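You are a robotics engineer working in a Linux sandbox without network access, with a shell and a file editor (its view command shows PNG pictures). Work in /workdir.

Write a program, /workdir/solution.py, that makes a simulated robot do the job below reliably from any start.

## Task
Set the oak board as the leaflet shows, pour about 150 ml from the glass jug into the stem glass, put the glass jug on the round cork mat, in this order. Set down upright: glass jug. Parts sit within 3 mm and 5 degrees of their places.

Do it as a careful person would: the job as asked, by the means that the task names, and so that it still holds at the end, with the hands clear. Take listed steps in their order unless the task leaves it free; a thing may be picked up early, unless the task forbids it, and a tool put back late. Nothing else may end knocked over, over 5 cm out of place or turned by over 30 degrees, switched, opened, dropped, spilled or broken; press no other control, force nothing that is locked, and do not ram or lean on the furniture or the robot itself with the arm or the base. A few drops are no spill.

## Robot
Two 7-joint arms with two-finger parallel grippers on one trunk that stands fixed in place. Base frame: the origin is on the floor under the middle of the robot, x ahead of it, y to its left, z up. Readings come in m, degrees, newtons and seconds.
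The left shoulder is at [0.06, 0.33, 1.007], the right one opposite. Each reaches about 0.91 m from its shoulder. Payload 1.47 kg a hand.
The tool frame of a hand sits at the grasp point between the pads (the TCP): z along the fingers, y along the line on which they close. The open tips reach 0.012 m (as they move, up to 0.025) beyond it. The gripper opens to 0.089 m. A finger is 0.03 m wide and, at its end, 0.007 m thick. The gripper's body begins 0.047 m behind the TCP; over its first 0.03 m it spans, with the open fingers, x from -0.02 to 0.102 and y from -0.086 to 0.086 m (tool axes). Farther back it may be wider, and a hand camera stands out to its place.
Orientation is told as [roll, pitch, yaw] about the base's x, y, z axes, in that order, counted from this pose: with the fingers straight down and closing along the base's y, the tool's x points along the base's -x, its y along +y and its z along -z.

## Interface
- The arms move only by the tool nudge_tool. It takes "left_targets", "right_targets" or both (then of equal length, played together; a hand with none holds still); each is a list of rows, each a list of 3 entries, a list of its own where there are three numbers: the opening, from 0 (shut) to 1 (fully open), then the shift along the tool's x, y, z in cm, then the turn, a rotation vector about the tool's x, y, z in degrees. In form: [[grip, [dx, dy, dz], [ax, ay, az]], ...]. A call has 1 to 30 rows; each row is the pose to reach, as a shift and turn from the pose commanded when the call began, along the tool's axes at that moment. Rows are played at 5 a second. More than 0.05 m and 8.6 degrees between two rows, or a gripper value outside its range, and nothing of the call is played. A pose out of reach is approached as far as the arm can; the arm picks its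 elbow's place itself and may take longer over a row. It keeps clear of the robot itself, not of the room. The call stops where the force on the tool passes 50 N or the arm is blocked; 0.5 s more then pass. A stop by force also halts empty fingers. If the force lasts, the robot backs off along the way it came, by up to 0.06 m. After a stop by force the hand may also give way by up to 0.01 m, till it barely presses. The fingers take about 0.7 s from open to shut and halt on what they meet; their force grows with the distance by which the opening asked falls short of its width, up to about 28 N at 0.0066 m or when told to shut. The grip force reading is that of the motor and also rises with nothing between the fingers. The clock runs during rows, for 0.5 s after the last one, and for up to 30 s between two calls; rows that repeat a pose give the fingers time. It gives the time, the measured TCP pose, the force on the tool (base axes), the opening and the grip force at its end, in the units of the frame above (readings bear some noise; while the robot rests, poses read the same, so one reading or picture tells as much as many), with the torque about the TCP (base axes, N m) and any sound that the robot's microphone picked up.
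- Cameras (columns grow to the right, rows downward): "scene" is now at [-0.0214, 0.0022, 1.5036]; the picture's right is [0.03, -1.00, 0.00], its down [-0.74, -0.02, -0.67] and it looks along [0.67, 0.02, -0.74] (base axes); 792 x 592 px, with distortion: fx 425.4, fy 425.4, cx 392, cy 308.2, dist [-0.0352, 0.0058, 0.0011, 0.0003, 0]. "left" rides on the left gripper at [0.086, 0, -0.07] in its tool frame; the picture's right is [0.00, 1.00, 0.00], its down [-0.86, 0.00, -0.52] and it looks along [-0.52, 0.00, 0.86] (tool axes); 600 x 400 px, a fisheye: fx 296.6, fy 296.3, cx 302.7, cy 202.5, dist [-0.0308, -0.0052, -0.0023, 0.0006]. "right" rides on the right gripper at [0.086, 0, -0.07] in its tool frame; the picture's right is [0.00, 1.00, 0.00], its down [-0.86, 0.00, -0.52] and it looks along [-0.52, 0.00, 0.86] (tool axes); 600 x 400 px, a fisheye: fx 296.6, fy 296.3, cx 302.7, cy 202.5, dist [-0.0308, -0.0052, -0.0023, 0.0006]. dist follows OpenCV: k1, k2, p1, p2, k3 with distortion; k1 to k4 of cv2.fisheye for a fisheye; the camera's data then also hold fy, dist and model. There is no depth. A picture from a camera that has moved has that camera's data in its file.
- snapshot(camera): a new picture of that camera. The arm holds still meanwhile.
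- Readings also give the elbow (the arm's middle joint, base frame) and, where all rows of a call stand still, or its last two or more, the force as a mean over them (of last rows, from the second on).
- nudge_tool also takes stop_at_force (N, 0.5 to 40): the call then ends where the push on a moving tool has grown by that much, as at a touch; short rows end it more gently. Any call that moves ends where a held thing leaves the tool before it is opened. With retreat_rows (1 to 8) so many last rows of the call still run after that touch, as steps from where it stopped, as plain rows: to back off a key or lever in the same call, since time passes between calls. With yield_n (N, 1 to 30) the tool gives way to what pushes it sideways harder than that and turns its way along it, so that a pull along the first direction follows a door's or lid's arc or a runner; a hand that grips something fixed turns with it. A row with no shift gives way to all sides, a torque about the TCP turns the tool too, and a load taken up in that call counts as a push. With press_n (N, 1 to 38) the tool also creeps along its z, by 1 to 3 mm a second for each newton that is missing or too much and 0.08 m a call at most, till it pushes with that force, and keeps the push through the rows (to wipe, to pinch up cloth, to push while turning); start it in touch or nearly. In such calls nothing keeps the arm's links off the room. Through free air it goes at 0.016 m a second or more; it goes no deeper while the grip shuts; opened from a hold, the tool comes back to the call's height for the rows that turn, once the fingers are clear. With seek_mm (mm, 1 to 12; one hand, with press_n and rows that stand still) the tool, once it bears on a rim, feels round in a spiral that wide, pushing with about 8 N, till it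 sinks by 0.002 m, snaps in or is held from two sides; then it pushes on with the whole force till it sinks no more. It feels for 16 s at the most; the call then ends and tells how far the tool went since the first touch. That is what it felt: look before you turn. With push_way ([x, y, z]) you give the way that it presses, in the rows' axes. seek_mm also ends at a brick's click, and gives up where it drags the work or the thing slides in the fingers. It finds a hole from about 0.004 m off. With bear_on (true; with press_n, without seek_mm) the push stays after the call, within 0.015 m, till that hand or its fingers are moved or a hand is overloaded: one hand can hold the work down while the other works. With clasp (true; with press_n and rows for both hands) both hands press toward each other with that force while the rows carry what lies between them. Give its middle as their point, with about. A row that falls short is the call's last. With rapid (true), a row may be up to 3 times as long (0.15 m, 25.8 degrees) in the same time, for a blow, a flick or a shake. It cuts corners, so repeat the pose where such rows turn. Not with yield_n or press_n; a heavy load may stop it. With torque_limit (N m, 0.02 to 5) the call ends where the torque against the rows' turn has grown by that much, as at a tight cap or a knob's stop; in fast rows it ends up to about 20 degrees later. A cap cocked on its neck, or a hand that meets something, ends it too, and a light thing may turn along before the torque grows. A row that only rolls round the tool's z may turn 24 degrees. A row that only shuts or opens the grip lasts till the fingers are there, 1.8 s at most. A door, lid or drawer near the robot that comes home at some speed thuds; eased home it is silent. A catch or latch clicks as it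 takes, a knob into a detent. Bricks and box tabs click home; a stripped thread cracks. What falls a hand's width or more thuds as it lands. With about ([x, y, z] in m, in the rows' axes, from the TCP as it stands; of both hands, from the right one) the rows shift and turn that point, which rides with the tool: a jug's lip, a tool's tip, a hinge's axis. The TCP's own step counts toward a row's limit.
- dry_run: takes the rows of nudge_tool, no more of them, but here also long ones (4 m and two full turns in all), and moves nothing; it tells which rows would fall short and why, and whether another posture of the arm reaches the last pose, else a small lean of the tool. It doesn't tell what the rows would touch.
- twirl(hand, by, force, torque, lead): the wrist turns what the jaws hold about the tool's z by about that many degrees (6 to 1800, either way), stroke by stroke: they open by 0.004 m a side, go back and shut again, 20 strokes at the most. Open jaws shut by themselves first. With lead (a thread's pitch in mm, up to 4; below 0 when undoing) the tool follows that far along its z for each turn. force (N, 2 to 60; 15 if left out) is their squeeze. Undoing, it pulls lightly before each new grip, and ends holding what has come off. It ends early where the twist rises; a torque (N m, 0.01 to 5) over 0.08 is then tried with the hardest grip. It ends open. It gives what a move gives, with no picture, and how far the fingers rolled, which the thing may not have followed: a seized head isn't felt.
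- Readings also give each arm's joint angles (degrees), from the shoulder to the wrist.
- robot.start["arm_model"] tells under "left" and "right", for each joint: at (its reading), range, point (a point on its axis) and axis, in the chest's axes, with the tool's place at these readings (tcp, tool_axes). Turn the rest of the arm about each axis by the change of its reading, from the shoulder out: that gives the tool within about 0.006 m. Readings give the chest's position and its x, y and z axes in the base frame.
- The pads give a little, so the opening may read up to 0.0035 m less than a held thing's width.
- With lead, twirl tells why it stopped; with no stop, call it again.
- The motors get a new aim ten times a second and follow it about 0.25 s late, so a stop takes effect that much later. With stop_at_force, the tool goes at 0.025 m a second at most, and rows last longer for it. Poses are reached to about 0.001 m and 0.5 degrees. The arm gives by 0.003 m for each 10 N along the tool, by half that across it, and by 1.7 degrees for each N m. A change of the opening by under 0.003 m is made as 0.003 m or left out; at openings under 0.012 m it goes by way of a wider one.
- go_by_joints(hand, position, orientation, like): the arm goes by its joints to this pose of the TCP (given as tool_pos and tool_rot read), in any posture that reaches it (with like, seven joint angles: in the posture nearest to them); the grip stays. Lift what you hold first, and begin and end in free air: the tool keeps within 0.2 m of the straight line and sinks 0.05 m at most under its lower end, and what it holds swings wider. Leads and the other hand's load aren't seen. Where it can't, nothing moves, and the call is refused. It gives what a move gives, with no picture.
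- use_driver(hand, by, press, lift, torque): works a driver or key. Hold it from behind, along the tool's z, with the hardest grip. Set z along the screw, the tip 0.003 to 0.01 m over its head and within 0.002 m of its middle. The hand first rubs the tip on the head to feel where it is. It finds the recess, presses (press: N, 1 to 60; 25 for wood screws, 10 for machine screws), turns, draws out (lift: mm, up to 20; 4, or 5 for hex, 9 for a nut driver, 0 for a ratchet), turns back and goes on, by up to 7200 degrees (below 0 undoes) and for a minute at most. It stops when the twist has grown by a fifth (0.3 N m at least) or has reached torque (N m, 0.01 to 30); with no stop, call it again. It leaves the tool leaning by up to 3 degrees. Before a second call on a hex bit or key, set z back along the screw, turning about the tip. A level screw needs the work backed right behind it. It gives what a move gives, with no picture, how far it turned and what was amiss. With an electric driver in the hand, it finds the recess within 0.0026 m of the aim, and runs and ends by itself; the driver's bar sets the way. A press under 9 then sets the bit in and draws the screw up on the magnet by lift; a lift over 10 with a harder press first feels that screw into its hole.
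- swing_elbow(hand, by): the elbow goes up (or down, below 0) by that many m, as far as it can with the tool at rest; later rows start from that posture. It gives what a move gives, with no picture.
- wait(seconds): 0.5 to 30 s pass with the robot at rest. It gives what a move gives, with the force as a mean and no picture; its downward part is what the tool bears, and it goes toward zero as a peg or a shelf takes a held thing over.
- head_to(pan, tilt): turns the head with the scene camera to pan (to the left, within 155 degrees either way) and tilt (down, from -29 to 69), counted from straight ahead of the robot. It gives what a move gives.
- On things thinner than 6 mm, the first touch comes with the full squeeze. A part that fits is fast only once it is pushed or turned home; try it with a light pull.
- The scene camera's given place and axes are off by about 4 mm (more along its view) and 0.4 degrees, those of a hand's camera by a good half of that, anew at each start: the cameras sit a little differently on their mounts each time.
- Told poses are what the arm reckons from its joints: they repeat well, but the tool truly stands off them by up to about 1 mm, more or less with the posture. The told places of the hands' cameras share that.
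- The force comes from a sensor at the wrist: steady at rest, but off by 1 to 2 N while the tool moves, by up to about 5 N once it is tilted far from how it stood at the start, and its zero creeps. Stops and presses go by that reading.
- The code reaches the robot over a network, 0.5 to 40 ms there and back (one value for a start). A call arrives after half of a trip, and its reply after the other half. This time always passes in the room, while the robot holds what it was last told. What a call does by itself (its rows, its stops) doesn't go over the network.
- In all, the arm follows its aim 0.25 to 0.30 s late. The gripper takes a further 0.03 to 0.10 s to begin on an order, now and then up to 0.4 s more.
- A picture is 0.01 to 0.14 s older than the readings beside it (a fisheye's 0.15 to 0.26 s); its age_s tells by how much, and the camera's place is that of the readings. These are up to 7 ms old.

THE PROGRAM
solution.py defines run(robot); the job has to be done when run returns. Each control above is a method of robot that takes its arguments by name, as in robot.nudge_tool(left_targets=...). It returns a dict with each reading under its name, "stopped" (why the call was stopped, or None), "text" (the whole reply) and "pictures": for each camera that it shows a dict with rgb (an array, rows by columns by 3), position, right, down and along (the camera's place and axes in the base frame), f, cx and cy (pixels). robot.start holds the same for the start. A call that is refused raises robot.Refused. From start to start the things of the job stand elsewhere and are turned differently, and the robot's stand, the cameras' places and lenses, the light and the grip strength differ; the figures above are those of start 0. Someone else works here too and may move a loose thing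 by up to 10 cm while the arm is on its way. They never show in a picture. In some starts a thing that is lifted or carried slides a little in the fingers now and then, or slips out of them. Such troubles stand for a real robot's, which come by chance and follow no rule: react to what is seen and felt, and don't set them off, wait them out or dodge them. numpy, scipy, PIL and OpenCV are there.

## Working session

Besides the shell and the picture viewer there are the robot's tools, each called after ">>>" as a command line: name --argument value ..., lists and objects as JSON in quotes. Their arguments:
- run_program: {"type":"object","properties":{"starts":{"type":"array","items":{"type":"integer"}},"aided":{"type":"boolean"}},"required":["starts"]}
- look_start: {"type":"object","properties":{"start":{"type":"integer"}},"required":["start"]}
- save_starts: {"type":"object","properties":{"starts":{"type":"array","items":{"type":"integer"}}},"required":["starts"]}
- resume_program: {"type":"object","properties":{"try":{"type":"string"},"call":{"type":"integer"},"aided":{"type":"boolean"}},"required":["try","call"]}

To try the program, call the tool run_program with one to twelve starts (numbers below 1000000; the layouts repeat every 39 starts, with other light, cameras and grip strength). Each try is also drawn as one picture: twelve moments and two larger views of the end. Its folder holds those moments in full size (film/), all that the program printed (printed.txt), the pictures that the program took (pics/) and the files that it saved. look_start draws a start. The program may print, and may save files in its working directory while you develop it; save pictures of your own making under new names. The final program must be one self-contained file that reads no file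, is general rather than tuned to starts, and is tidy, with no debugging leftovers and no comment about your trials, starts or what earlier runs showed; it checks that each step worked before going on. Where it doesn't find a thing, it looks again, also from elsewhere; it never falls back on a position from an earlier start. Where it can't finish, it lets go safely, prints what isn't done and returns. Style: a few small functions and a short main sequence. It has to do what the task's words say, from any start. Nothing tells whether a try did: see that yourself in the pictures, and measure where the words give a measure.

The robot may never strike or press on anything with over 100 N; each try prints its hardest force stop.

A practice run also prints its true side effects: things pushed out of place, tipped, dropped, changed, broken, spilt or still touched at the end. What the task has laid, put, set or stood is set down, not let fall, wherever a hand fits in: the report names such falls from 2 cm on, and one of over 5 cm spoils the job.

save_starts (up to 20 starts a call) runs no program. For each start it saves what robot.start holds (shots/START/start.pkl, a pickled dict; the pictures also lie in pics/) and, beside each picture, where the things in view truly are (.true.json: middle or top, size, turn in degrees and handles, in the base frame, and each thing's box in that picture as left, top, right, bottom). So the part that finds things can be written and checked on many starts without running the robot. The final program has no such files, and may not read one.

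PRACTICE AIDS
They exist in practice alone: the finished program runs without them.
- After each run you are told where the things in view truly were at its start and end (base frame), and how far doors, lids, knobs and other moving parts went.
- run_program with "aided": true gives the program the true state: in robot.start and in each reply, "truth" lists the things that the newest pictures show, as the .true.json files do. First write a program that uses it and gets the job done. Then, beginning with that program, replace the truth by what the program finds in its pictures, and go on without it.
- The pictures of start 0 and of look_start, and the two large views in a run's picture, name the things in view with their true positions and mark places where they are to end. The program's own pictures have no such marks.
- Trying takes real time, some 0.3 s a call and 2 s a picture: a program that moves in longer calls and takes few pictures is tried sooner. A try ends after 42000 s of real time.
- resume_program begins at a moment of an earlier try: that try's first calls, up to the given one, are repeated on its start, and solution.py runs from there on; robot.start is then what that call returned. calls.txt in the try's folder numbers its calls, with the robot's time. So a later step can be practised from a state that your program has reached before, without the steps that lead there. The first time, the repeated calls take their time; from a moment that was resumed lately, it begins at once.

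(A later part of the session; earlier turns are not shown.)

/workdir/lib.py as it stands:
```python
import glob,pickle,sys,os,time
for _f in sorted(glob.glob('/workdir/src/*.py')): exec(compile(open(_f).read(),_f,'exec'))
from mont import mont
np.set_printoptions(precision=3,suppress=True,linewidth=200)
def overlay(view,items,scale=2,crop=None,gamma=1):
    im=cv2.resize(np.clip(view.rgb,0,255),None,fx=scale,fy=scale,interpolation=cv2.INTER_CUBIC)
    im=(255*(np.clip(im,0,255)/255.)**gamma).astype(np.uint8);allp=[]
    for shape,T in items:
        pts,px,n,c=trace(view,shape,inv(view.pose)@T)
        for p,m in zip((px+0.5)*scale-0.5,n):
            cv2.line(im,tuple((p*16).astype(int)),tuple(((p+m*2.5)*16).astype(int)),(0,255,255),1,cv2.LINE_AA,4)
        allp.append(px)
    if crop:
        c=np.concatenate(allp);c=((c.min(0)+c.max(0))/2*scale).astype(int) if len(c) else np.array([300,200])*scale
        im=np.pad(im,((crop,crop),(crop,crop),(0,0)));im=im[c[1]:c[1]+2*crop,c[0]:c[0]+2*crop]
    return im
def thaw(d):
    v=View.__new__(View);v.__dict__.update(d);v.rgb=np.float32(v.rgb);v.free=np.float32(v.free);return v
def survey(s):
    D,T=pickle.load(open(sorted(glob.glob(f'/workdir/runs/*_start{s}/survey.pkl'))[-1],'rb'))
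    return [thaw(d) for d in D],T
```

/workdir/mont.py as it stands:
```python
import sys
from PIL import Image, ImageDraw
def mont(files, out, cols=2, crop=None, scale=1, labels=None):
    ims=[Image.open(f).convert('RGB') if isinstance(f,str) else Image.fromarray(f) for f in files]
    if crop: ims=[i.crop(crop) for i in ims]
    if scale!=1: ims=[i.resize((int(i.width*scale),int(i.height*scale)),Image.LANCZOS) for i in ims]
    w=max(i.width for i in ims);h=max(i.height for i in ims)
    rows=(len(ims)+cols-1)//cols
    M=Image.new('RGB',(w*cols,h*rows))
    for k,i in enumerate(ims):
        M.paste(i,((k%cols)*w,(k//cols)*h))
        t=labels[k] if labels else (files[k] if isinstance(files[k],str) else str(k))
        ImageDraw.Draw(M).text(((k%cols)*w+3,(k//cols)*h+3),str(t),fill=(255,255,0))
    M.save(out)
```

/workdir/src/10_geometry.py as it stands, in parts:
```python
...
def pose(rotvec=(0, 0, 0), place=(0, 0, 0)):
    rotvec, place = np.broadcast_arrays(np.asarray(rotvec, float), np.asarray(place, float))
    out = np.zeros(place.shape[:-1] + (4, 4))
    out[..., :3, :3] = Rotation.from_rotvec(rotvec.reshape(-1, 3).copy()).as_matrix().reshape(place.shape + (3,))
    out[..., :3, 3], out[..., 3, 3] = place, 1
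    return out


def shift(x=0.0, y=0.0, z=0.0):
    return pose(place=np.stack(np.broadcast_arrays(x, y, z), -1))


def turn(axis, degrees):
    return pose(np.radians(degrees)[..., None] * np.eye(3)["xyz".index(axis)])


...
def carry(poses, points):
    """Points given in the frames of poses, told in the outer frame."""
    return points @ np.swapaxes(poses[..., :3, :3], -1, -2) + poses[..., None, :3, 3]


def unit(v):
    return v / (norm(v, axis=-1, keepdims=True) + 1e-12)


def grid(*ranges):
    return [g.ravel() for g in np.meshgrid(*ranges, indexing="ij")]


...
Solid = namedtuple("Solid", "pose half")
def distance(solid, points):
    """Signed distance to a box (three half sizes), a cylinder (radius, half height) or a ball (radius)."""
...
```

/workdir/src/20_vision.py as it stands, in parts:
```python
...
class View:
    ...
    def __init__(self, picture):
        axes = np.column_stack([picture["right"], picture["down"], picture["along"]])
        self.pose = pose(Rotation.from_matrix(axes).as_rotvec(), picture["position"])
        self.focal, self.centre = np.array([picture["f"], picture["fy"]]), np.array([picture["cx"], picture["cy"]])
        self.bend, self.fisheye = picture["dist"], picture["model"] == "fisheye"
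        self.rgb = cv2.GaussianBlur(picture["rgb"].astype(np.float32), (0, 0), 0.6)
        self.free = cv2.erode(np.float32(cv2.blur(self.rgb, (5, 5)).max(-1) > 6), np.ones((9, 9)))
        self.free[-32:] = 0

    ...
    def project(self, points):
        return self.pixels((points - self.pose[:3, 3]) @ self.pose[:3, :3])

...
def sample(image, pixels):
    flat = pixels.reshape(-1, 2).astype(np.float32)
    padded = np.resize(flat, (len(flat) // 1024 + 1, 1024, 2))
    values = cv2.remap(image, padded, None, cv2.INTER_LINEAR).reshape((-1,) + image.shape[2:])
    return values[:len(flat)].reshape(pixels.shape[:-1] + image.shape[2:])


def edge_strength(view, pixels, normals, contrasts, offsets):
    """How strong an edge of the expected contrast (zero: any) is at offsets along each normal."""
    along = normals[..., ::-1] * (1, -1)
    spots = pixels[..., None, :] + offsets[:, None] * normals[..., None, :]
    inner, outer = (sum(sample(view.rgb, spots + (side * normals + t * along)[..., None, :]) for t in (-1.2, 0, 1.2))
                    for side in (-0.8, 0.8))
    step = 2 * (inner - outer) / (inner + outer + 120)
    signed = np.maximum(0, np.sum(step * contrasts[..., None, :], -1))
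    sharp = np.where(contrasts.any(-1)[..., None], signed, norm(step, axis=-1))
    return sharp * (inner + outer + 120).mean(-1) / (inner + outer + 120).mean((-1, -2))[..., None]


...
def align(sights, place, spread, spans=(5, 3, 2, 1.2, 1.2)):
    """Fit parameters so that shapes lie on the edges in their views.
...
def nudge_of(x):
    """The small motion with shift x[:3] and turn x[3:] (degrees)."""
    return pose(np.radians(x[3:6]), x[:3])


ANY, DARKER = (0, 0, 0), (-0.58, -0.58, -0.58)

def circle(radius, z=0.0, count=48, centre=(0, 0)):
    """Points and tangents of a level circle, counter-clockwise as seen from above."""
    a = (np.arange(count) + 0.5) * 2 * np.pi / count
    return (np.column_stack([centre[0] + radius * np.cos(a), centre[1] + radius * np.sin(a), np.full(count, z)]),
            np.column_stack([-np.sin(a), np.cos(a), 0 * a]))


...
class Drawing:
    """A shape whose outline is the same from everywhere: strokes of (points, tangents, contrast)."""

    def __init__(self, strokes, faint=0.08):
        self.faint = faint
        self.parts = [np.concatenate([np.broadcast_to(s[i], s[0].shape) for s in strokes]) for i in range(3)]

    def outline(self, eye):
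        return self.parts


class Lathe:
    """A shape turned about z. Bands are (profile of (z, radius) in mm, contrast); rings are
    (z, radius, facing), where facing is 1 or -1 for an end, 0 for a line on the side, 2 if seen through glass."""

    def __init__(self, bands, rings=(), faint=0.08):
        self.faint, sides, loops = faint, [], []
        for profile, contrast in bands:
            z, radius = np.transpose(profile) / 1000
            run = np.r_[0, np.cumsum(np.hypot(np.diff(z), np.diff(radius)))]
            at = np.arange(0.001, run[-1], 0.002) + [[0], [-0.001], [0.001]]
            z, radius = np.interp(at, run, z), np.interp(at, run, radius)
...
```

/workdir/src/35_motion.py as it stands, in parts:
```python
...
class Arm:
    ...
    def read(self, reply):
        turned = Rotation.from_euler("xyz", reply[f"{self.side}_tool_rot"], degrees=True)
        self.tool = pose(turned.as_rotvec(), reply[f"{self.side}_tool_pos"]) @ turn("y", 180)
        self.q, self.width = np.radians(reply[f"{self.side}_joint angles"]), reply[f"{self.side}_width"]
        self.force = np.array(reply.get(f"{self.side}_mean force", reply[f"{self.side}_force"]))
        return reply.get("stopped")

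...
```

```bash
cd /workdir && python3 - <<'E'
p='src/20_vision.py';s=open(p).read()
i=s.index('ANY, DARKER =')
s=s[:i].rstrip()+'\n'
s=s.replace('''        self.free = cv2.erode''','''        self.soft = np.log(cv2.GaussianBlur(self.rgb, (0, 0), 1.2) + 20)
        self.free = cv2.erode''')
s=s.replace("signed = np.maximum(0, np.sum(step * contrasts[..., None, :], -1))","signed = np.maximum(0, np.sum(step * unit(contrasts)[..., None, :], -1))")
s+='''

def likeness(shape, views, poses, count=None):
    """For each pose, how well the colours inside the shape stand out from those beside it (at most 1)."""
    inside, outside, contrasts = (part[:count] for part in shape.probes)
    total, seen = 0.0, 0.5
    for view in views:
        faced = shape.facing(poses, view.pose[:3, 3])
        a, b = (view.project(carry(faced, points)) for points in (inside, outside))
        free = sample(view.free, a) * sample(view.free, b) > 0.99
        step = np.sum((sample(view.soft, a) - sample(view.soft, b)) * contrasts, -1)
        total, seen = total + np.mean(free * np.clip(step, -1, 1), -1), seen + free.mean(-1)
    return total / seen
'''
open(p,'w').write(s)
E
cat > src/22_shapes.py <<'E'


# ---------------------------------------------------------------- shapes
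# A contrast weighs the step in log red, green and blue from beside a thing to inside it; a clear step makes 1.

ANY, DARKER, PALER, GREYER = (0, 0, 0), (-0.9, -0.9, -0.9), (0, 0.5, 3), (-3, 0, 2)
REDDER, GREENER, WARMER, GLASSY = np.array([2.2, -2.2, 0]), (-3.5, 3.5, 0), (7, 0, -7), (-10, 0, 14)


def circle(radius, z=0.0, centre=(0, 0)):
    """Points and tangents of a level circle, counter-clockwise as seen from above."""
    a = np.linspace(0, 2 * np.pi, int(1500 * radius) + 8, endpoint=False)
    return (np.column_stack([centre[0] + radius * np.cos(a), centre[1] + radius * np.sin(a), z + 0 * a]),
            np.column_stack([-np.sin(a), np.cos(a), 0 * a]))


def line(a, b, count=8):
    t = (np.arange(count)[:, None] + 0.5) / count
    return a + t * np.subtract(b, a), np.tile(unit(np.subtract(b, a)), (count, 1))


def oblong(frame, width, depth):
    corners = carry(frame, np.array([(-1, -1, 0), (1, -1, 0), (1, 1, 0), (-1, 1, 0)]) * (width / 2, depth / 2, 0))
    return [np.vstack(part) for part in zip(*(line(corners[i - 1], corners[i], 24) for i in range(4)))]


def mixed(parts, count):
    """So many rows of the parts, in an order that is well spread from the first row on."""
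    rows = np.int32((0.3 + 0.618 * np.arange(count)) % 1 * len(parts[0]))
    return [part[rows] for part in parts]


class Drawing:
    """A shape whose outline is the same from everywhere: strokes of (points, tangents, contrast)."""

    def __init__(self, strokes, faint=0.08):
        self.faint = faint
        self.parts = [np.concatenate([np.broadcast_to(s[i], s[0].shape) for s in strokes]) for i in range(3)]
        points, tangents, contrasts = mixed(self.parts, 80)
        beside = 0.007 * unit(np.cross(tangents, (0, 0, 1)))
        self.probes = points - beside, points + beside, contrasts

    def facing(self, poses, eye):
        return poses

    def outline(self, eye):
        return self.parts


class Lathe:
    """A shape turned about z. Bands are (profile of (z, radius) in mm, contrast); rings are
    (z, radius, facing), where facing is 1 or -1 for an end, 0 for a line on the side, 2 if seen through glass."""

    def __init__(self, bands, rings=(), faint=0.08):
        self.faint, sides, loops = faint, [], []
        for profile, contrast in bands:
            z, radius = np.transpose(profile) / 1000
            run = np.r_[0, np.cumsum(np.hypot(np.diff(z), np.diff(radius)))]
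            at = np.arange(0.001, run[-1], 0.002) + [[0], [-0.001], [0.001]]
            z, radius = np.interp(at, run, z), np.interp(at, run, radius)
            slope = (radius[2] - radius[1]) / (z[2] - z[1])
            sides.append(np.column_stack([z[0], radius[0], slope, np.tile(contrast, (len(slope), 1))]))
        for z, radius, facing in rings:
            points, tangents = circle(radius / 1000, z / 1000)
            loops.append(np.column_stack([points, tangents, np.full(len(points), facing)]))
        self.sides, self.loops = np.vstack(sides), np.vstack(loops or [np.zeros((0, 7))])
        rows = np.repeat(mixed([self.sides[self.sides[:, 3:].any(1)]], 20)[0], 2, 0)
        z, radius, a = rows[:, 0], rows[:, 1], np.radians(np.resize([70, -70, 25, -25], len(rows)))
        inner, outer = 0.92 * radius - 0.002, np.sign(a) * (radius + 0.007)
        self.probes = np.column_stack([inner * np.cos(a), inner * np.sin(a), z]), np.column_stack([0 * z, outer, z]), rows[:, 3:]

    def facing(self, poses, eye):
        """The poses, spun so that their x points toward the eye."""
        toward = np.einsum("...ij,...i->...j", poses[..., :3, :2], eye - poses[..., :3, 3])
        return poses @ turn("z", np.degrees(np.arctan2(toward[..., 1], toward[..., 0])))

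    def outline(self, eye):
        z, radius, slope = self.sides[:, :3].T
        cosine = (radius + slope * (eye[2] - z)) / (np.hypot(*eye[:2]) + 1e-9)
        shown = np.abs(cosine) < 1
        strokes = []
        for side in (1, -1):
            a = np.arctan2(eye[1], eye[0]) + side * np.arccos(cosine[shown])
            points = np.column_stack([radius[shown] * np.cos(a), radius[shown] * np.sin(a), z[shown]])
            outward = np.column_stack([np.cos(a), np.sin(a), -slope[shown]])
            strokes.append((points, unit(np.cross(eye - points, outward)), self.sides[shown, 3:]))
        points, tangents, facing = self.loops[:, :3], self.loops[:, 3:6], self.loops[:, 6]
        sight = unit(eye - points)
        shown = (np.sum(sight[:, :2] * unit(points[:, :2]), 1) > 0.15) | (facing * sight[:, 2] > 0.15) | (facing == 2)
        strokes.append((points[shown], tangents[shown], 0 * points[shown]))
        return [np.concatenate(part) for part in zip(*strokes)]
E
cat > src/25_things.py <<'E'


# ---------------------------------------------------------------- the things of the job

TABLE = 0.74
BOARD_TOP = 0.024
HOLES = {"sesame": (0, 40, 41), "hemp": (62, 40, 41), "chia": (124, 40, 41), "goji": (112, -34, 55),
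         "strawberry": (50, -38, 33.5), "scoop": (-4, -38, 13), "glass": (-100, 0, 69.75),
         "red straw": (-44, 56, 8.9), "green straw": (-44, -56, 8.9)}  # x, y, width in mm, in the leaflet's order


def drum(radius, bottom, top):
    return Solid(shift(z=(bottom + top) / 2), (radius, (top - bottom) / 2))


def slab(width, depth, height):
    return Solid(shift(z=height / 2), (width / 2, depth / 2, height / 2))


class Thing:
    """Something on the table. Its frame is at its foot, with z along its axis.
    rests are the ways it can lie: (tilt, height of its middle over the table, number of headings to try)."""
    leeway = (0.004, 0.004, 0.004, 6, 6, 0.01)

    def __init__(self, name):
        self.name, self.pose = name, None

    def solids(self):
        return [] if self.pose is None else [Solid(self.pose @ part.pose, part.half) for part in self.body]

    def nudged(self, poses, x):
        middle = shift(z=self.height / 2)
        return poses @ middle @ pose(np.radians(x[..., 3:]), x[..., :3]) @ inv(middle)

    def fit(self, views, guess, spans=(5, 3, 2, 1.2, 1.2)):
        x, share = align([(view, self.shape) for view in views],
                         lambda x, view, _: inv(view.pose) @ self.nudged(guess, x), self.leeway, spans)
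        return self.nudged(guess, x), share

    def search(self, views, spots):
        """The pose that looks most like the thing, with its middle over one of the spots, and its likeness."""
        ways = np.concatenate([shift(z=TABLE + middle) @ turn("z", np.arange(count) * 360 / count) @ turn("y", tilt)
                               for tilt, middle, count in self.rests]) @ shift(z=-self.height / 2)
        poses = (shift(*spots.T)[:, None] @ ways).reshape(-1, 4, 4)
        for count, keep in ((4, 15000), (12, 2000), (None, 200)):
            poses = poses[np.argsort(-likeness(self.shape, views, poses, count))[:keep]]
        dice = np.random.default_rng(0)
        for size, keep in ((0.8, 100), (0.6, 50), (0.4, 25), (0.3, 1)):
            poses = np.concatenate([poses, *self.nudged(poses, size * dice.normal(0, self.leeway, (12, len(poses), 6)))])
            poses = poses[np.argsort(-likeness(self.shape, views, poses))[:keep]]
        return poses[0]


class Flat(Thing):
    leeway = (0.005, 0.005, 0.0005, 0.1, 0.1, 2)


class Board(Flat):
    height, rests, body = BOARD_TOP, [(0, BOARD_TOP / 2, 60)], [slab(0.32, 0.16, BOARD_TOP)]
    holes = [(*circle(width / 2000, BOARD_TOP, (x / 1000, y / 1000)), DARKER) for x, y, width in HOLES.values()]
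    shape = Drawing([(*oblong(shift(z=BOARD_TOP), 0.32, 0.16), (3, 0, -6))] * 2 + holes)


class GreyMat(Flat):
    height, rests, body = 0.008, [(0, 0.004, 31)], [slab(0.24, 0.26, 0.008)]
    shape = Drawing([(*oblong(shift(z=0.006), 0.24, 0.26), GREYER)])


class CorkMat(Flat):
    height, rests, body = 0.008, [(0, 0.004, 1)], [drum(0.055, 0, 0.008)]
    shape = Drawing([(*circle(0.055, 0.006), WARMER)], faint=0.03)


class Leaflet(Flat):
    sheet = turn("x", 70) @ shift(y=0.145)
    height, rests, body = 0, [(0, 0, 60)], [Solid(sheet @ shift(z=-0.03), (0.22, 0.15, 0.035))]
    shape = Drawing([(*oblong(sheet, 0.426, 0.29), PALER)])


class Jar(Thing):
    height, rests, body = 0.0845, [(0, 0.048, 1), (90, 0.022, 18)], [drum(0.02, 0, 0.0845)]

    def __init__(self, name, label):
        super().__init__(name)
        self.shape = Lathe([([(29, 20.2), (57, 20.2)], label), ([(69, 16.7), (84.5, 17.7)], WARMER),
                            ([(12, 16.6), (27, 16.6)], ANY)], [(29, 20.2, 0), (57, 20.2, 0), (84.5, 17.7, 1)])


class Dish(Thing):
    height, rests, body = 0.044, [(0, 0.028, 1), (14, 0.027, 6)], [drum(0.027, 0, 0.044)]
    shape = Lathe([([(4, 23.6), (39, 23.6)], REDDER * 1.5), ([(0, 27), (44, 27)], ANY)], [(0, 27, -1), (44, 27, 1)], 0.05)


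class Strawberry(Thing):
    height, rests, body = 0.027, [(0, 0.02, 1), (35, 0.017, 6), (120, 0.014, 8)], [drum(0.0145, 0, 0.027)]
    shape = Lathe([([(0, 11.5), (2.3, 13.7), (4, 14.3), (7, 14.5), (12, 13.6), (15.5, 12.1), (19, 10), (22, 7.6),
                     (25, 4.9), (27, 0.5)], REDDER / 2.2)], [(0, 11.5, -1)])


class Scoop(Thing):
    height, rests, body = 0.092, [(95, 0.022, 30)], [drum(0.006, 0, 0.06), drum(0.01, 0.06, 0.092)]
    shape = Lathe([([(0, 6), (57, 6), (64, 10), (92, 10)], (2, 0.5, -1.5))], [(0, 6, -1)])


class Glass(Thing):
    height, rests = 0.17, [(0, 0.092, 1)]
    body = [drum(0.035, 0, 0.004), drum(0.005, 0, 0.075), drum(0.035, 0.075, 0.17)]
    shape = Lathe([([(75.6, 14.6), (79, 21), (88, 28.5), (98, 32.4), (110, 34.3), (122, 34.7), (134, 34.4), (146, 33.4),
                     (170, 31.5)], GLASSY), ([(12, 4.5), (68, 4.5)], GLASSY)], [(1.3, 34.4, 2)], 0.02)


class Straw(Thing):
    height, rests, body = 0.19, [(90, 0.018, 25)], [drum(0.004, 0, 0.19)]
    leeway = (0.003, 0.003, 0.004, 2, 2, 0.01)

    def __init__(self, name, colour):
        super().__init__(name)
        borders = np.r_[0, (11.4 + 15.2 * np.arange(12)[:, None] + (-2.65, 2.65)).ravel(), 190]
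        self.shape = Lathe([([(a, 4), (b, 4)], ANY if i % 2 else colour) for i, (a, b) in enumerate(zip(borders, borders[1:]))],
                           [(z, 4, 0) for z in borders])


class Jug(Thing):
    height, rests = 0.12, [(0, 0.067, 1)]
    body = [drum(0.038, 0, 0.12), Solid(shift(-0.055, 0, 0.062), (0.021, 0.007, 0.044)), Solid(shift(0.038, 0, 0.115), (0.01,))]
    shape = Lathe([([(5, 31), (60, 32.6)], REDDER * 1.5), ([(85, 36.7), (118, 37.9)], GLASSY)], [(4, 31.5, 0)], 0.03)
E
cat > det.py <<'E'
from lib import *
def spots(x0,x1,y0,y1,step): return np.column_stack(grid(np.arange(x0,x1,step),np.arange(y0,y1,step)))
NAMES=dict(sesame='sesame',hemp='hemp',chia='chia',goji='goji',strawberry='strawb',scoop='scoop',glass='stem',jug='jug',cork='cork',board='oak')
def err(t,T):
    x=[x for x in T if NAMES.get(t.name,t.name) in x['name']]
    if not x: return ''
    m=(t.pose@shift(z=t.height/2))[:3,3]
    x=min(x,key=lambda x:norm(m-x.get('centre',x.get('top'))))
    return '%s tilt %.0f/%.0f'%(np.round(1000*(m-x.get('centre',x.get('top')))).astype(int),np.degrees(np.arccos(min(1,t.pose[2,2]))),x.get('tilt',0))
def go(t,V,sp,T,out):
    t0=time.time();g=t.search(V,sp);l=likeness(t.shape,V,g);t.pose,sh=t.fit(V,g)
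    out.append('%-11s like %.2f->%.2f share %.2f %.1fs %s'%(t.name,l,likeness(t.shape,V,t.pose),sh,time.time()-t0,err(t,T)))
    return t
if __name__=='__main__':
  for s in sys.argv[1:]:
    V,T=survey(s);out=[];A=[]
    b=go(Board('board'),V[:1],spots(.4,.9,-.25,.25,.012),T,out);b.pose,sh=b.fit(V[1:],b.pose,(8,5,3,2,1.2));print(sh,err(b,T))
    x,y=b.pose[:2,3]
    A=[b,go(GreyMat('grey'),V[1:4],spots(x-.25,x+.15,y+.2,y+.55,.012),T,out),go(GreyMat('grey'),V[4:],spots(x-.25,x+.15,y-.55,y-.2,.012),T,out)]
    e,sh=align([(V[0],t.shape) for t in A[:1]],lambda x,v,s:inv(v.pose@nudge_of(x))@b.pose,[.004]*3+[.4]*3);V[0].pose=V[0].pose@nudge_of(e);print(e,sh)
    A+=[go(CorkMat('cork'),V,spots(x-.35,x,y-.3,y+.3,.008),T,out),go(Leaflet('leaf'),V,spots(x+.05,x+.25,y-.2,y+.2,.01),T,out)]
    R=spots(x-.4,x+.2,y-.68,y,.008);L=spots(x-.35,x+.25,y+.1,y+.68,.008)
    for t in (Strawberry('strawberry'),Dish('goji'),Jar('hemp',GREENER),Jar('chia',DARKER),Jar('sesame',PALER),Scoop('scoop')): A.append(go(t,V[:1]+V[4:],R,T,out))
    for t in (Jug('jug'),Straw('red straw',REDDER),Straw('green straw',GREENER),Glass('glass')): A.append(go(t,V[:4],L,T,out))
    print(s);print('\n'.join(out))
    mont([overlay(V[i],[(t.shape,t.pose) for t in A],1.5) for i in (1,2,4,6)],'v/a.png',2)
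E
python3 det.py 10 2
```

```text
Traceback (most recent call last):
  File "/workdir/det.py", line 17, in <module>
    b=go(Board('board'),V[:1],spots(.4,.9,-.25,.25,.012),T,out);b.pose,sh=b.fit(V[1:],b.pose,(8,5,3,2,1.2));print(sh,err(b,T))
  File "/workdir/det.py", line 11, in go
    t0=time.time();g=t.search(V,sp);l=likeness(t.shape,V,g);t.pose,sh=t.fit(V,g)
                     ~~~~~~~~^^^^^^
  File "/workdir/src/25_things.py", line 46, in search
    poses = poses[np.argsort(-likeness(self.shape, views, poses, count))[:keep]]
                              ~~~~~~~~^^^^^^^^^^^^^^^^^^^^^^^^^^^^^^^^^
  File "/workdir/src/20_vision.py", line 115, in likeness
    step = np.sum((sample(view.soft, a) - sample(view.soft, b)) * contrasts, -1)
                          ^^^^^^^^^
AttributeError: 'View' object has no attribute 'soft'
```

View /workdir/v/a.png

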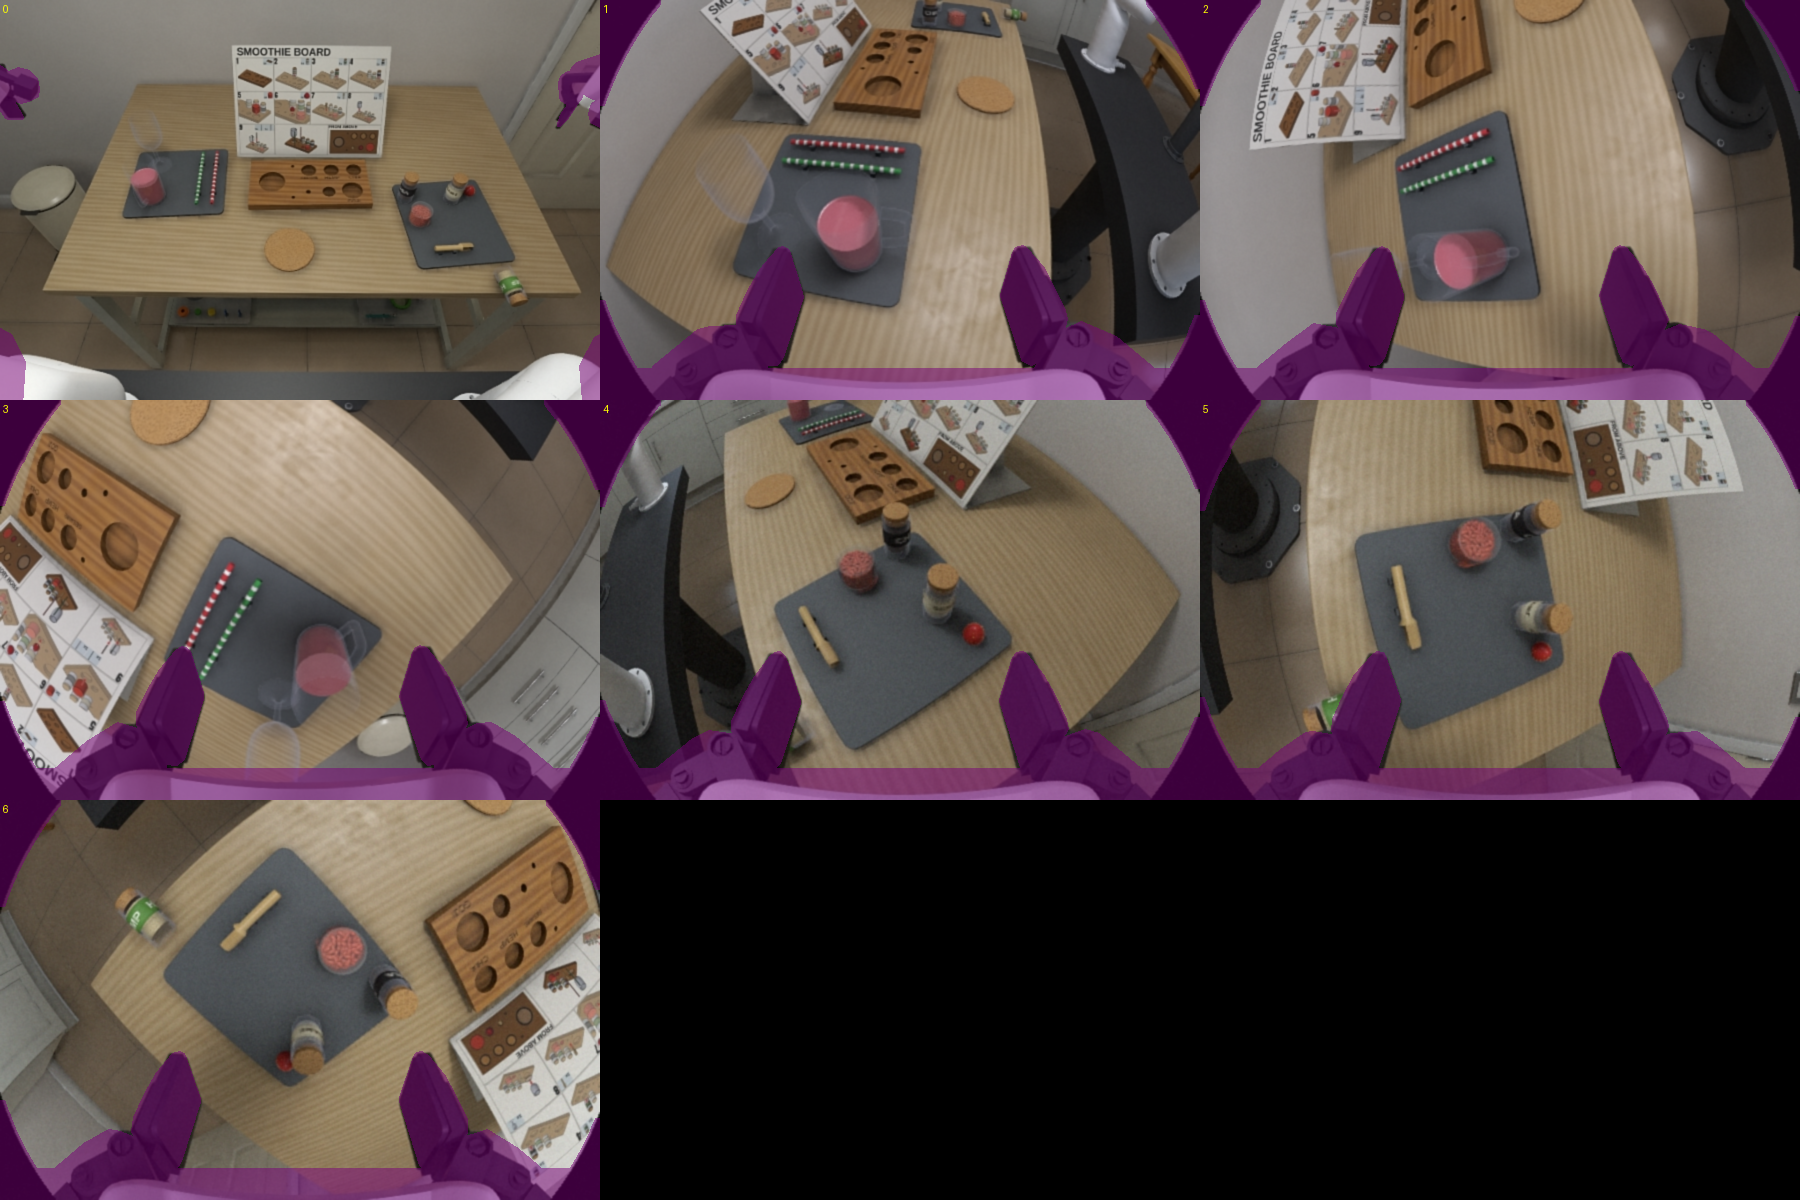

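```bash
cd /workdir && sed -i 's/v.free=np.float32(v.free);return v/v.free=np.float32(v.free);v.soft=np.log(cv2.GaussianBlur(v.rgb,(0,0),1.2)+20);return v/' lib.py && python3 det.py 10 2
```

```text
0.6421289077367137 [-1  1  1] tilt 0/0
[-0.     0.001 -0.006  0.01   0.034 -0.138] 0.764029889218191
10
board       like 0.50->0.48 share 0.76 0.3s [0 1 1] tilt 0/0
grey        like 0.82->0.81 share 0.65 0.6s [-1  0 -5] tilt 0/0
grey        like 0.74->0.74 share 0.55 0.6s [ 0  2 -5] tilt 0/0
cork        like 0.82->0.71 share 0.36 0.8s [ 4  6 -4] tilt 0/0
leaf        like 0.65->0.64 share 0.53 1.4s 
strawberry  like 0.64->0.62 share 0.55 0.9s [-1  0 -6] tilt 124/0
goji        like 0.89->0.89 share 0.50 0.6s [-1  0 11] tilt 10/0
hemp        like 0.77->0.74 share 0.59 1.1s [-1  1 -1] tilt 92/90
chia        like 0.82->0.82 share 0.45 1.0s [177 257 -20] tilt 85/0
sesame      like 0.74->0.66 share 0.59 1.1s [-2  3  0] tilt 2/0
scoop       like 0.86->0.84 share 0.67 1.5s [-1  1 -1] tilt 94/95
jug         like 0.56->0.51 share 0.71 0.3s [19  1  3] tilt 0/0
red straw   like 0.74->0.69 share 0.77 1.1s 
green straw like 0.68->0.60 share 0.68 1.2s 
glass       like 0.67->0.64 share 0.64 0.4s [-1  0  1] tilt 0/0
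0.4833369530592059 [ 0  0 -1] tilt 0/0
[-0.001 -0.    -0.002  0.269 -0.006  0.664] 0.7270678560594734
2
board       like 0.51->0.50 share 0.74 0.3s [-9  0  0] tilt 0/0
grey        like 0.76->0.76 share 0.44 0.6s [-1  2 -5] tilt 0/0
grey        like 0.74->0.74 share 0.56 0.5s [ -62 -651   -5] tilt 0/0
cork        like 0.71->0.62 share 0.34 0.7s [-1  7 -4] tilt 0/0
leaf        like 0.57->0.57 share 0.43 1.3s 
strawberry  like 0.56->0.55 share 0.69 0.9s [-2 -3 -2] tilt 47/0
goji        like 0.88->0.87 share 0.43 0.6s [-7  1 11] tilt 27/14
hemp        like 0.58->0.56 share 0.52 1.0s [-2  5  2] tilt 84/90
chia        like 0.86->0.82 share 0.47 1.1s [170 217 -15] tilt 80/0
sesame      like 0.74->0.62 share 0.36 1.0s [227 215 -25] tilt 81/0
scoop       like 0.85->0.84 share 0.65 1.4s [-1  0 -2] tilt 95/95
jug         like 0.77->0.75 share 0.47 0.3s [-16  -5  -2] tilt 0/0
red straw   like 0.76->0.76 share 0.68 1.1s 
green straw like 0.72->0.71 share 0.62 1.1s 
glass       like 0.62->0.58 share 0.55 0.4s [2 2 0] tilt 0/0
```

```bash
cd /workdir && python3 - <<'E'
p='src/22_shapes.py';s=open(p).read()
i=s.index('class Lathe:')
s=s[:i]+'''OPEN, LINE, CAP, RIM = range(4)


class Lathe:
    """A shape turned about z, from bands of (profile as (z, radius) in mm, contrast, lower end, upper end).
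    An end is OPEN (not seen), a LINE on the near side, a solid CAP, or a glass RIM that is seen all round."""

    def __init__(self, bands, faint=0.08):
        self.faint, sides, rings = faint, [], []
        for profile, contrast, *ends in bands:
            z, radius = np.transpose(profile) / 1000
            for i, way, end in zip((0, -1), (-1, 1), ends):
                points, tangents = circle(radius[i], z[i])
                rings.append(np.column_stack([points, tangents, np.tile([way, end, *contrast], (len(points), 1))]))
            run = np.r_[0, np.cumsum(np.hypot(np.diff(z), np.diff(radius)))]
            at = np.arange(0.001, run[-1], 0.002) + [[0], [-0.001], [0.001]]
            z, radius = np.interp(at, run, z), np.interp(at, run, radius)
            slope = (radius[2] - radius[1]) / (z[2] - z[1])
            sides.append(np.column_stack([z[0], radius[0], slope, np.tile(contrast, (len(slope), 1))]))
        self.sides, self.rings = np.vstack(sides), np.vstack(rings)
        rows = np.repeat(mixed([self.sides[self.sides[:, 3:].any(1)]], 34)[0], 2, 0)
        z, radius, a = rows[:, 0], rows[:, 1], np.radians(np.resize([70, -70, 25, -25], len(rows)))
        inner, outer = 0.92 * radius - 0.002, np.sign(a) * (radius + 0.007)
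        self.probes = np.column_stack([inner * np.cos(a), inner * np.sin(a), z]), np.column_stack([0 * z, outer, z]), rows[:, 3:]

    def facing(self, poses, eye):
        """The poses, spun so that their x points toward the eye."""
        toward = np.einsum("...ij,...i->...j", poses[..., :3, :2], eye - poses[..., :3, 3])
        return poses @ turn("z", np.degrees(np.arctan2(toward[..., 1], toward[..., 0])))

    def outline(self, eye):
        z, radius, slope = self.sides[:, :3].T
        cosine = (radius + slope * (eye[2] - z)) / (np.hypot(*eye[:2]) + 1e-9)
        shown = np.abs(cosine) < 1
        strokes = []
        for side in (1, -1):
            a = np.arctan2(eye[1], eye[0]) + side * np.arccos(cosine[shown])
            points = np.column_stack([radius[shown] * np.cos(a), radius[shown] * np.sin(a), z[shown]])
            outward = np.column_stack([np.cos(a), np.sin(a), -slope[shown]])
            strokes.append((points, unit(np.cross(eye - points, outward)), self.sides[shown, 3:]))
        points, tangents, (way, end) = self.rings[:, :3], self.rings[:, 3:6], self.rings[:, 6:8].T
        sight = unit(eye - points)
        near, bare = np.sum(sight[:, :2] * unit(points[:, :2]), 1), (end == CAP) & (way * sight[:, 2] > 0)
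        contrasts = self.rings[:, 8:] * np.where((end == RIM) | bare & (near > 0), 0, -way * np.sign(near))[:, None]
        shown = (end == RIM) | bare | (end != OPEN) & (near > 0.1)
        strokes.append((points[shown], tangents[shown], contrasts[shown]))
        return [np.concatenate(part) for part in zip(*strokes)]
'''
open(p,'w').write(s)
p='src/25_things.py';s=open(p).read()
def rep(a,b):
    global s
    assert a in s,a
    s=s.replace(a,b)
rep('''Lathe([([(29, 20.2), (57, 20.2)], label), ([(69, 16.7), (84.5, 17.7)], WARMER),
                            ([(12, 16.6), (27, 16.6)], ANY)], [(29, 20.2, 0), (57, 20.2, 0), (84.5, 17.7, 1)])''','''Lathe([([(29, 20.2), (57, 20.2)], label, LINE, LINE), ([(68, 16.6), (84.5, 17.7)], WARMER, LINE, CAP),
                            ([(11, 16.6), (27, 16.6)], ANY, LINE, OPEN)])''')
rep('Lathe([([(4, 23.6), (39, 23.6)], REDDER * 1.5), ([(0, 27), (44, 27)], ANY)], [(0, 27, -1), (44, 27, 1)], 0.05)','Lathe([([(4, 23.6), (39, 23.6)], REDDER * 1.5, LINE, OPEN), ([(0, 27), (44, 27)], ANY, CAP, CAP)], 0.05)')
rep('REDDER / 2.2)], [(0, 11.5, -1)])','REDDER / 2.2, CAP, OPEN)])')
rep('(2, 0.5, -1.5))], [(0, 6, -1)])','(2, 0.5, -1.5), CAP, OPEN)])')
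rep('GLASSY), ([(12, 4.5), (68, 4.5)], GLASSY)], [(1.3, 34.4, 2)], 0.02)','''GLASSY, OPEN, OPEN), ([(12, 4.5), (68, 4.5)], GLASSY, OPEN, OPEN),
                   ([(1.3, 34.4), (2, 34.4)], ANY, RIM, OPEN)], 0.02)''')
rep('''Lathe([([(a, 4), (b, 4)], ANY if i % 2 else colour) for i, (a, b) in enumerate(zip(borders, borders[1:]))],
                           [(z, 4, 0) for z in borders])''','''Lathe([([(a, 4), (b, 4)], colour, LINE, LINE) for a, b in borders.reshape(-1, 2)])''')
rep('REDDER * 1.5), ([(85, 36.7), (118, 37.9)], GLASSY)], [(4, 31.5, 0)], 0.03)','REDDER * 1.5, LINE, OPEN), ([(85, 36.7), (118, 37.9)], GLASSY, OPEN, OPEN)], 0.03)')
rep('shift(z=TABLE + middle)','shift(z=middle)')
rep('''            poses = np.concatenate([poses, *self.nudged(poses, size * dice.normal(0, self.leeway, (12, len(poses), 6)))])
''','''            tries = self.nudged(poses, size * dice.normal(0, self.leeway, (12, len(poses), 6)))
            tries[..., 2, 3] += (self.middle(poses) - self.middle(tries))[..., 2]
            poses = np.concatenate([poses, *tries])
''')
rep('''    def nudged(''','''    def middle(self, poses):
        return (poses @ shift(z=self.height / 2))[..., :3, 3]

    def nudged(''')
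open(p,'w').write(s)
p='det.py';s=open(p).read()
rep("return np.column_stack(grid(np.arange(x0,x1,step),np.arange(y0,y1,step)))","""
    P=np.column_stack(grid(np.arange(x0,x1,step),np.arange(y0,y1,step),TABLE))
    for t in A:
        if t.name=='leaf': P=P[distance(Solid(t.pose@shift(y=.2),(.22,.2,.1)),P)>0]
        elif isinstance(t,Flat): P[distance(t.solids()[0],P+(0,0,.004))<0,2]=TABLE+t.height
    return P""")
open(p,'w').write(s)
E
python3 det.py 10 2
```

```text
0.6421652291529228 [-1  1  1] tilt 0/0
[-0.     0.001 -0.007  0.017  0.042 -0.176] 0.7585430501810622
10
board       like 0.50->0.48 share 0.76 0.3s [0 1 0] tilt 0/0
grey        like 0.82->0.81 share 0.63 0.6s [-1  0 -5] tilt 0/0
grey        like 0.74->0.74 share 0.57 0.6s [-1  2 -5] tilt 0/0
cork        like 0.82->0.71 share 0.37 0.7s [ 3  7 -4] tilt 0/0
leaf        like 0.65->0.65 share 0.53 1.5s 
strawberry  like 0.66->0.59 share 0.59 0.9s [-6  3  1] tilt 46/0
goji        like 0.89->0.88 share 0.65 0.8s [0 2 1] tilt 2/0
hemp        like 0.76->0.74 share 0.45 1.3s [-1  1  0] tilt 93/90
chia        like 0.79->0.71 share 0.58 1.1s [0 2 2] tilt 3/0
sesame      like 0.70->0.60 share 0.23 1.1s [155 338 -29] tilt 90/0
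scoop       like 0.81->0.84 share 0.69 1.6s [-1  1  0] tilt 93/95
jug         like 0.53->0.47 share 0.69 0.5s [19  1  0] tilt 0/0
red straw   like 0.64->0.70 share 0.56 1.2s 
green straw like 0.59->0.58 share 0.39 1.3s 
glass       like 0.57->0.59 share 0.63 0.5s [-1  0  1] tilt 0/0
0.48399675059599984 [ 1  0 -1] tilt 0/0
[-0.001 -0.    -0.002  0.277  0.004  0.655] 0.7253625961953519
2
board       like 0.51->0.50 share 0.75 0.2s [-9  0  0] tilt 0/0
grey        like 0.76->0.76 share 0.43 0.5s [-1  2 -5] tilt 0/0
grey        like 0.74->0.74 share 0.56 0.5s [ -62 -651   -5] tilt 0/0
cork        like 0.71->0.62 share 0.36 0.8s [-1  7 -4] tilt 0/0
leaf        like 0.57->0.57 share 0.39 1.3s 
strawberry  like 0.53->0.52 share 0.64 0.9s [-3 -3  0] tilt 44/0
goji        like 0.86->0.81 share 0.51 0.7s [ 0 -1  2] tilt 18/14
hemp        like 0.54->0.52 share 0.42 1.1s [-3  5  2] tilt 82/90
chia        like 0.76->0.66 share 0.53 1.1s [-1 -1  1] tilt 3/0
sesame      like 0.74->0.63 share 0.26 1.2s [226 214 -25] tilt 80/0
scoop       like 0.77->0.83 share 0.65 1.5s [-1  0 -2] tilt 95/95
jug         like 0.76->0.76 share 0.50 0.5s [-16  -5  -2] tilt 0/0
red straw   like 0.65->0.73 share 0.45 1.3s 
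green straw like 0.60->0.68 share 0.34 1.2s 
glass       like 0.54->0.56 share 0.54 0.5s [2 2 1] tilt 0/0
```

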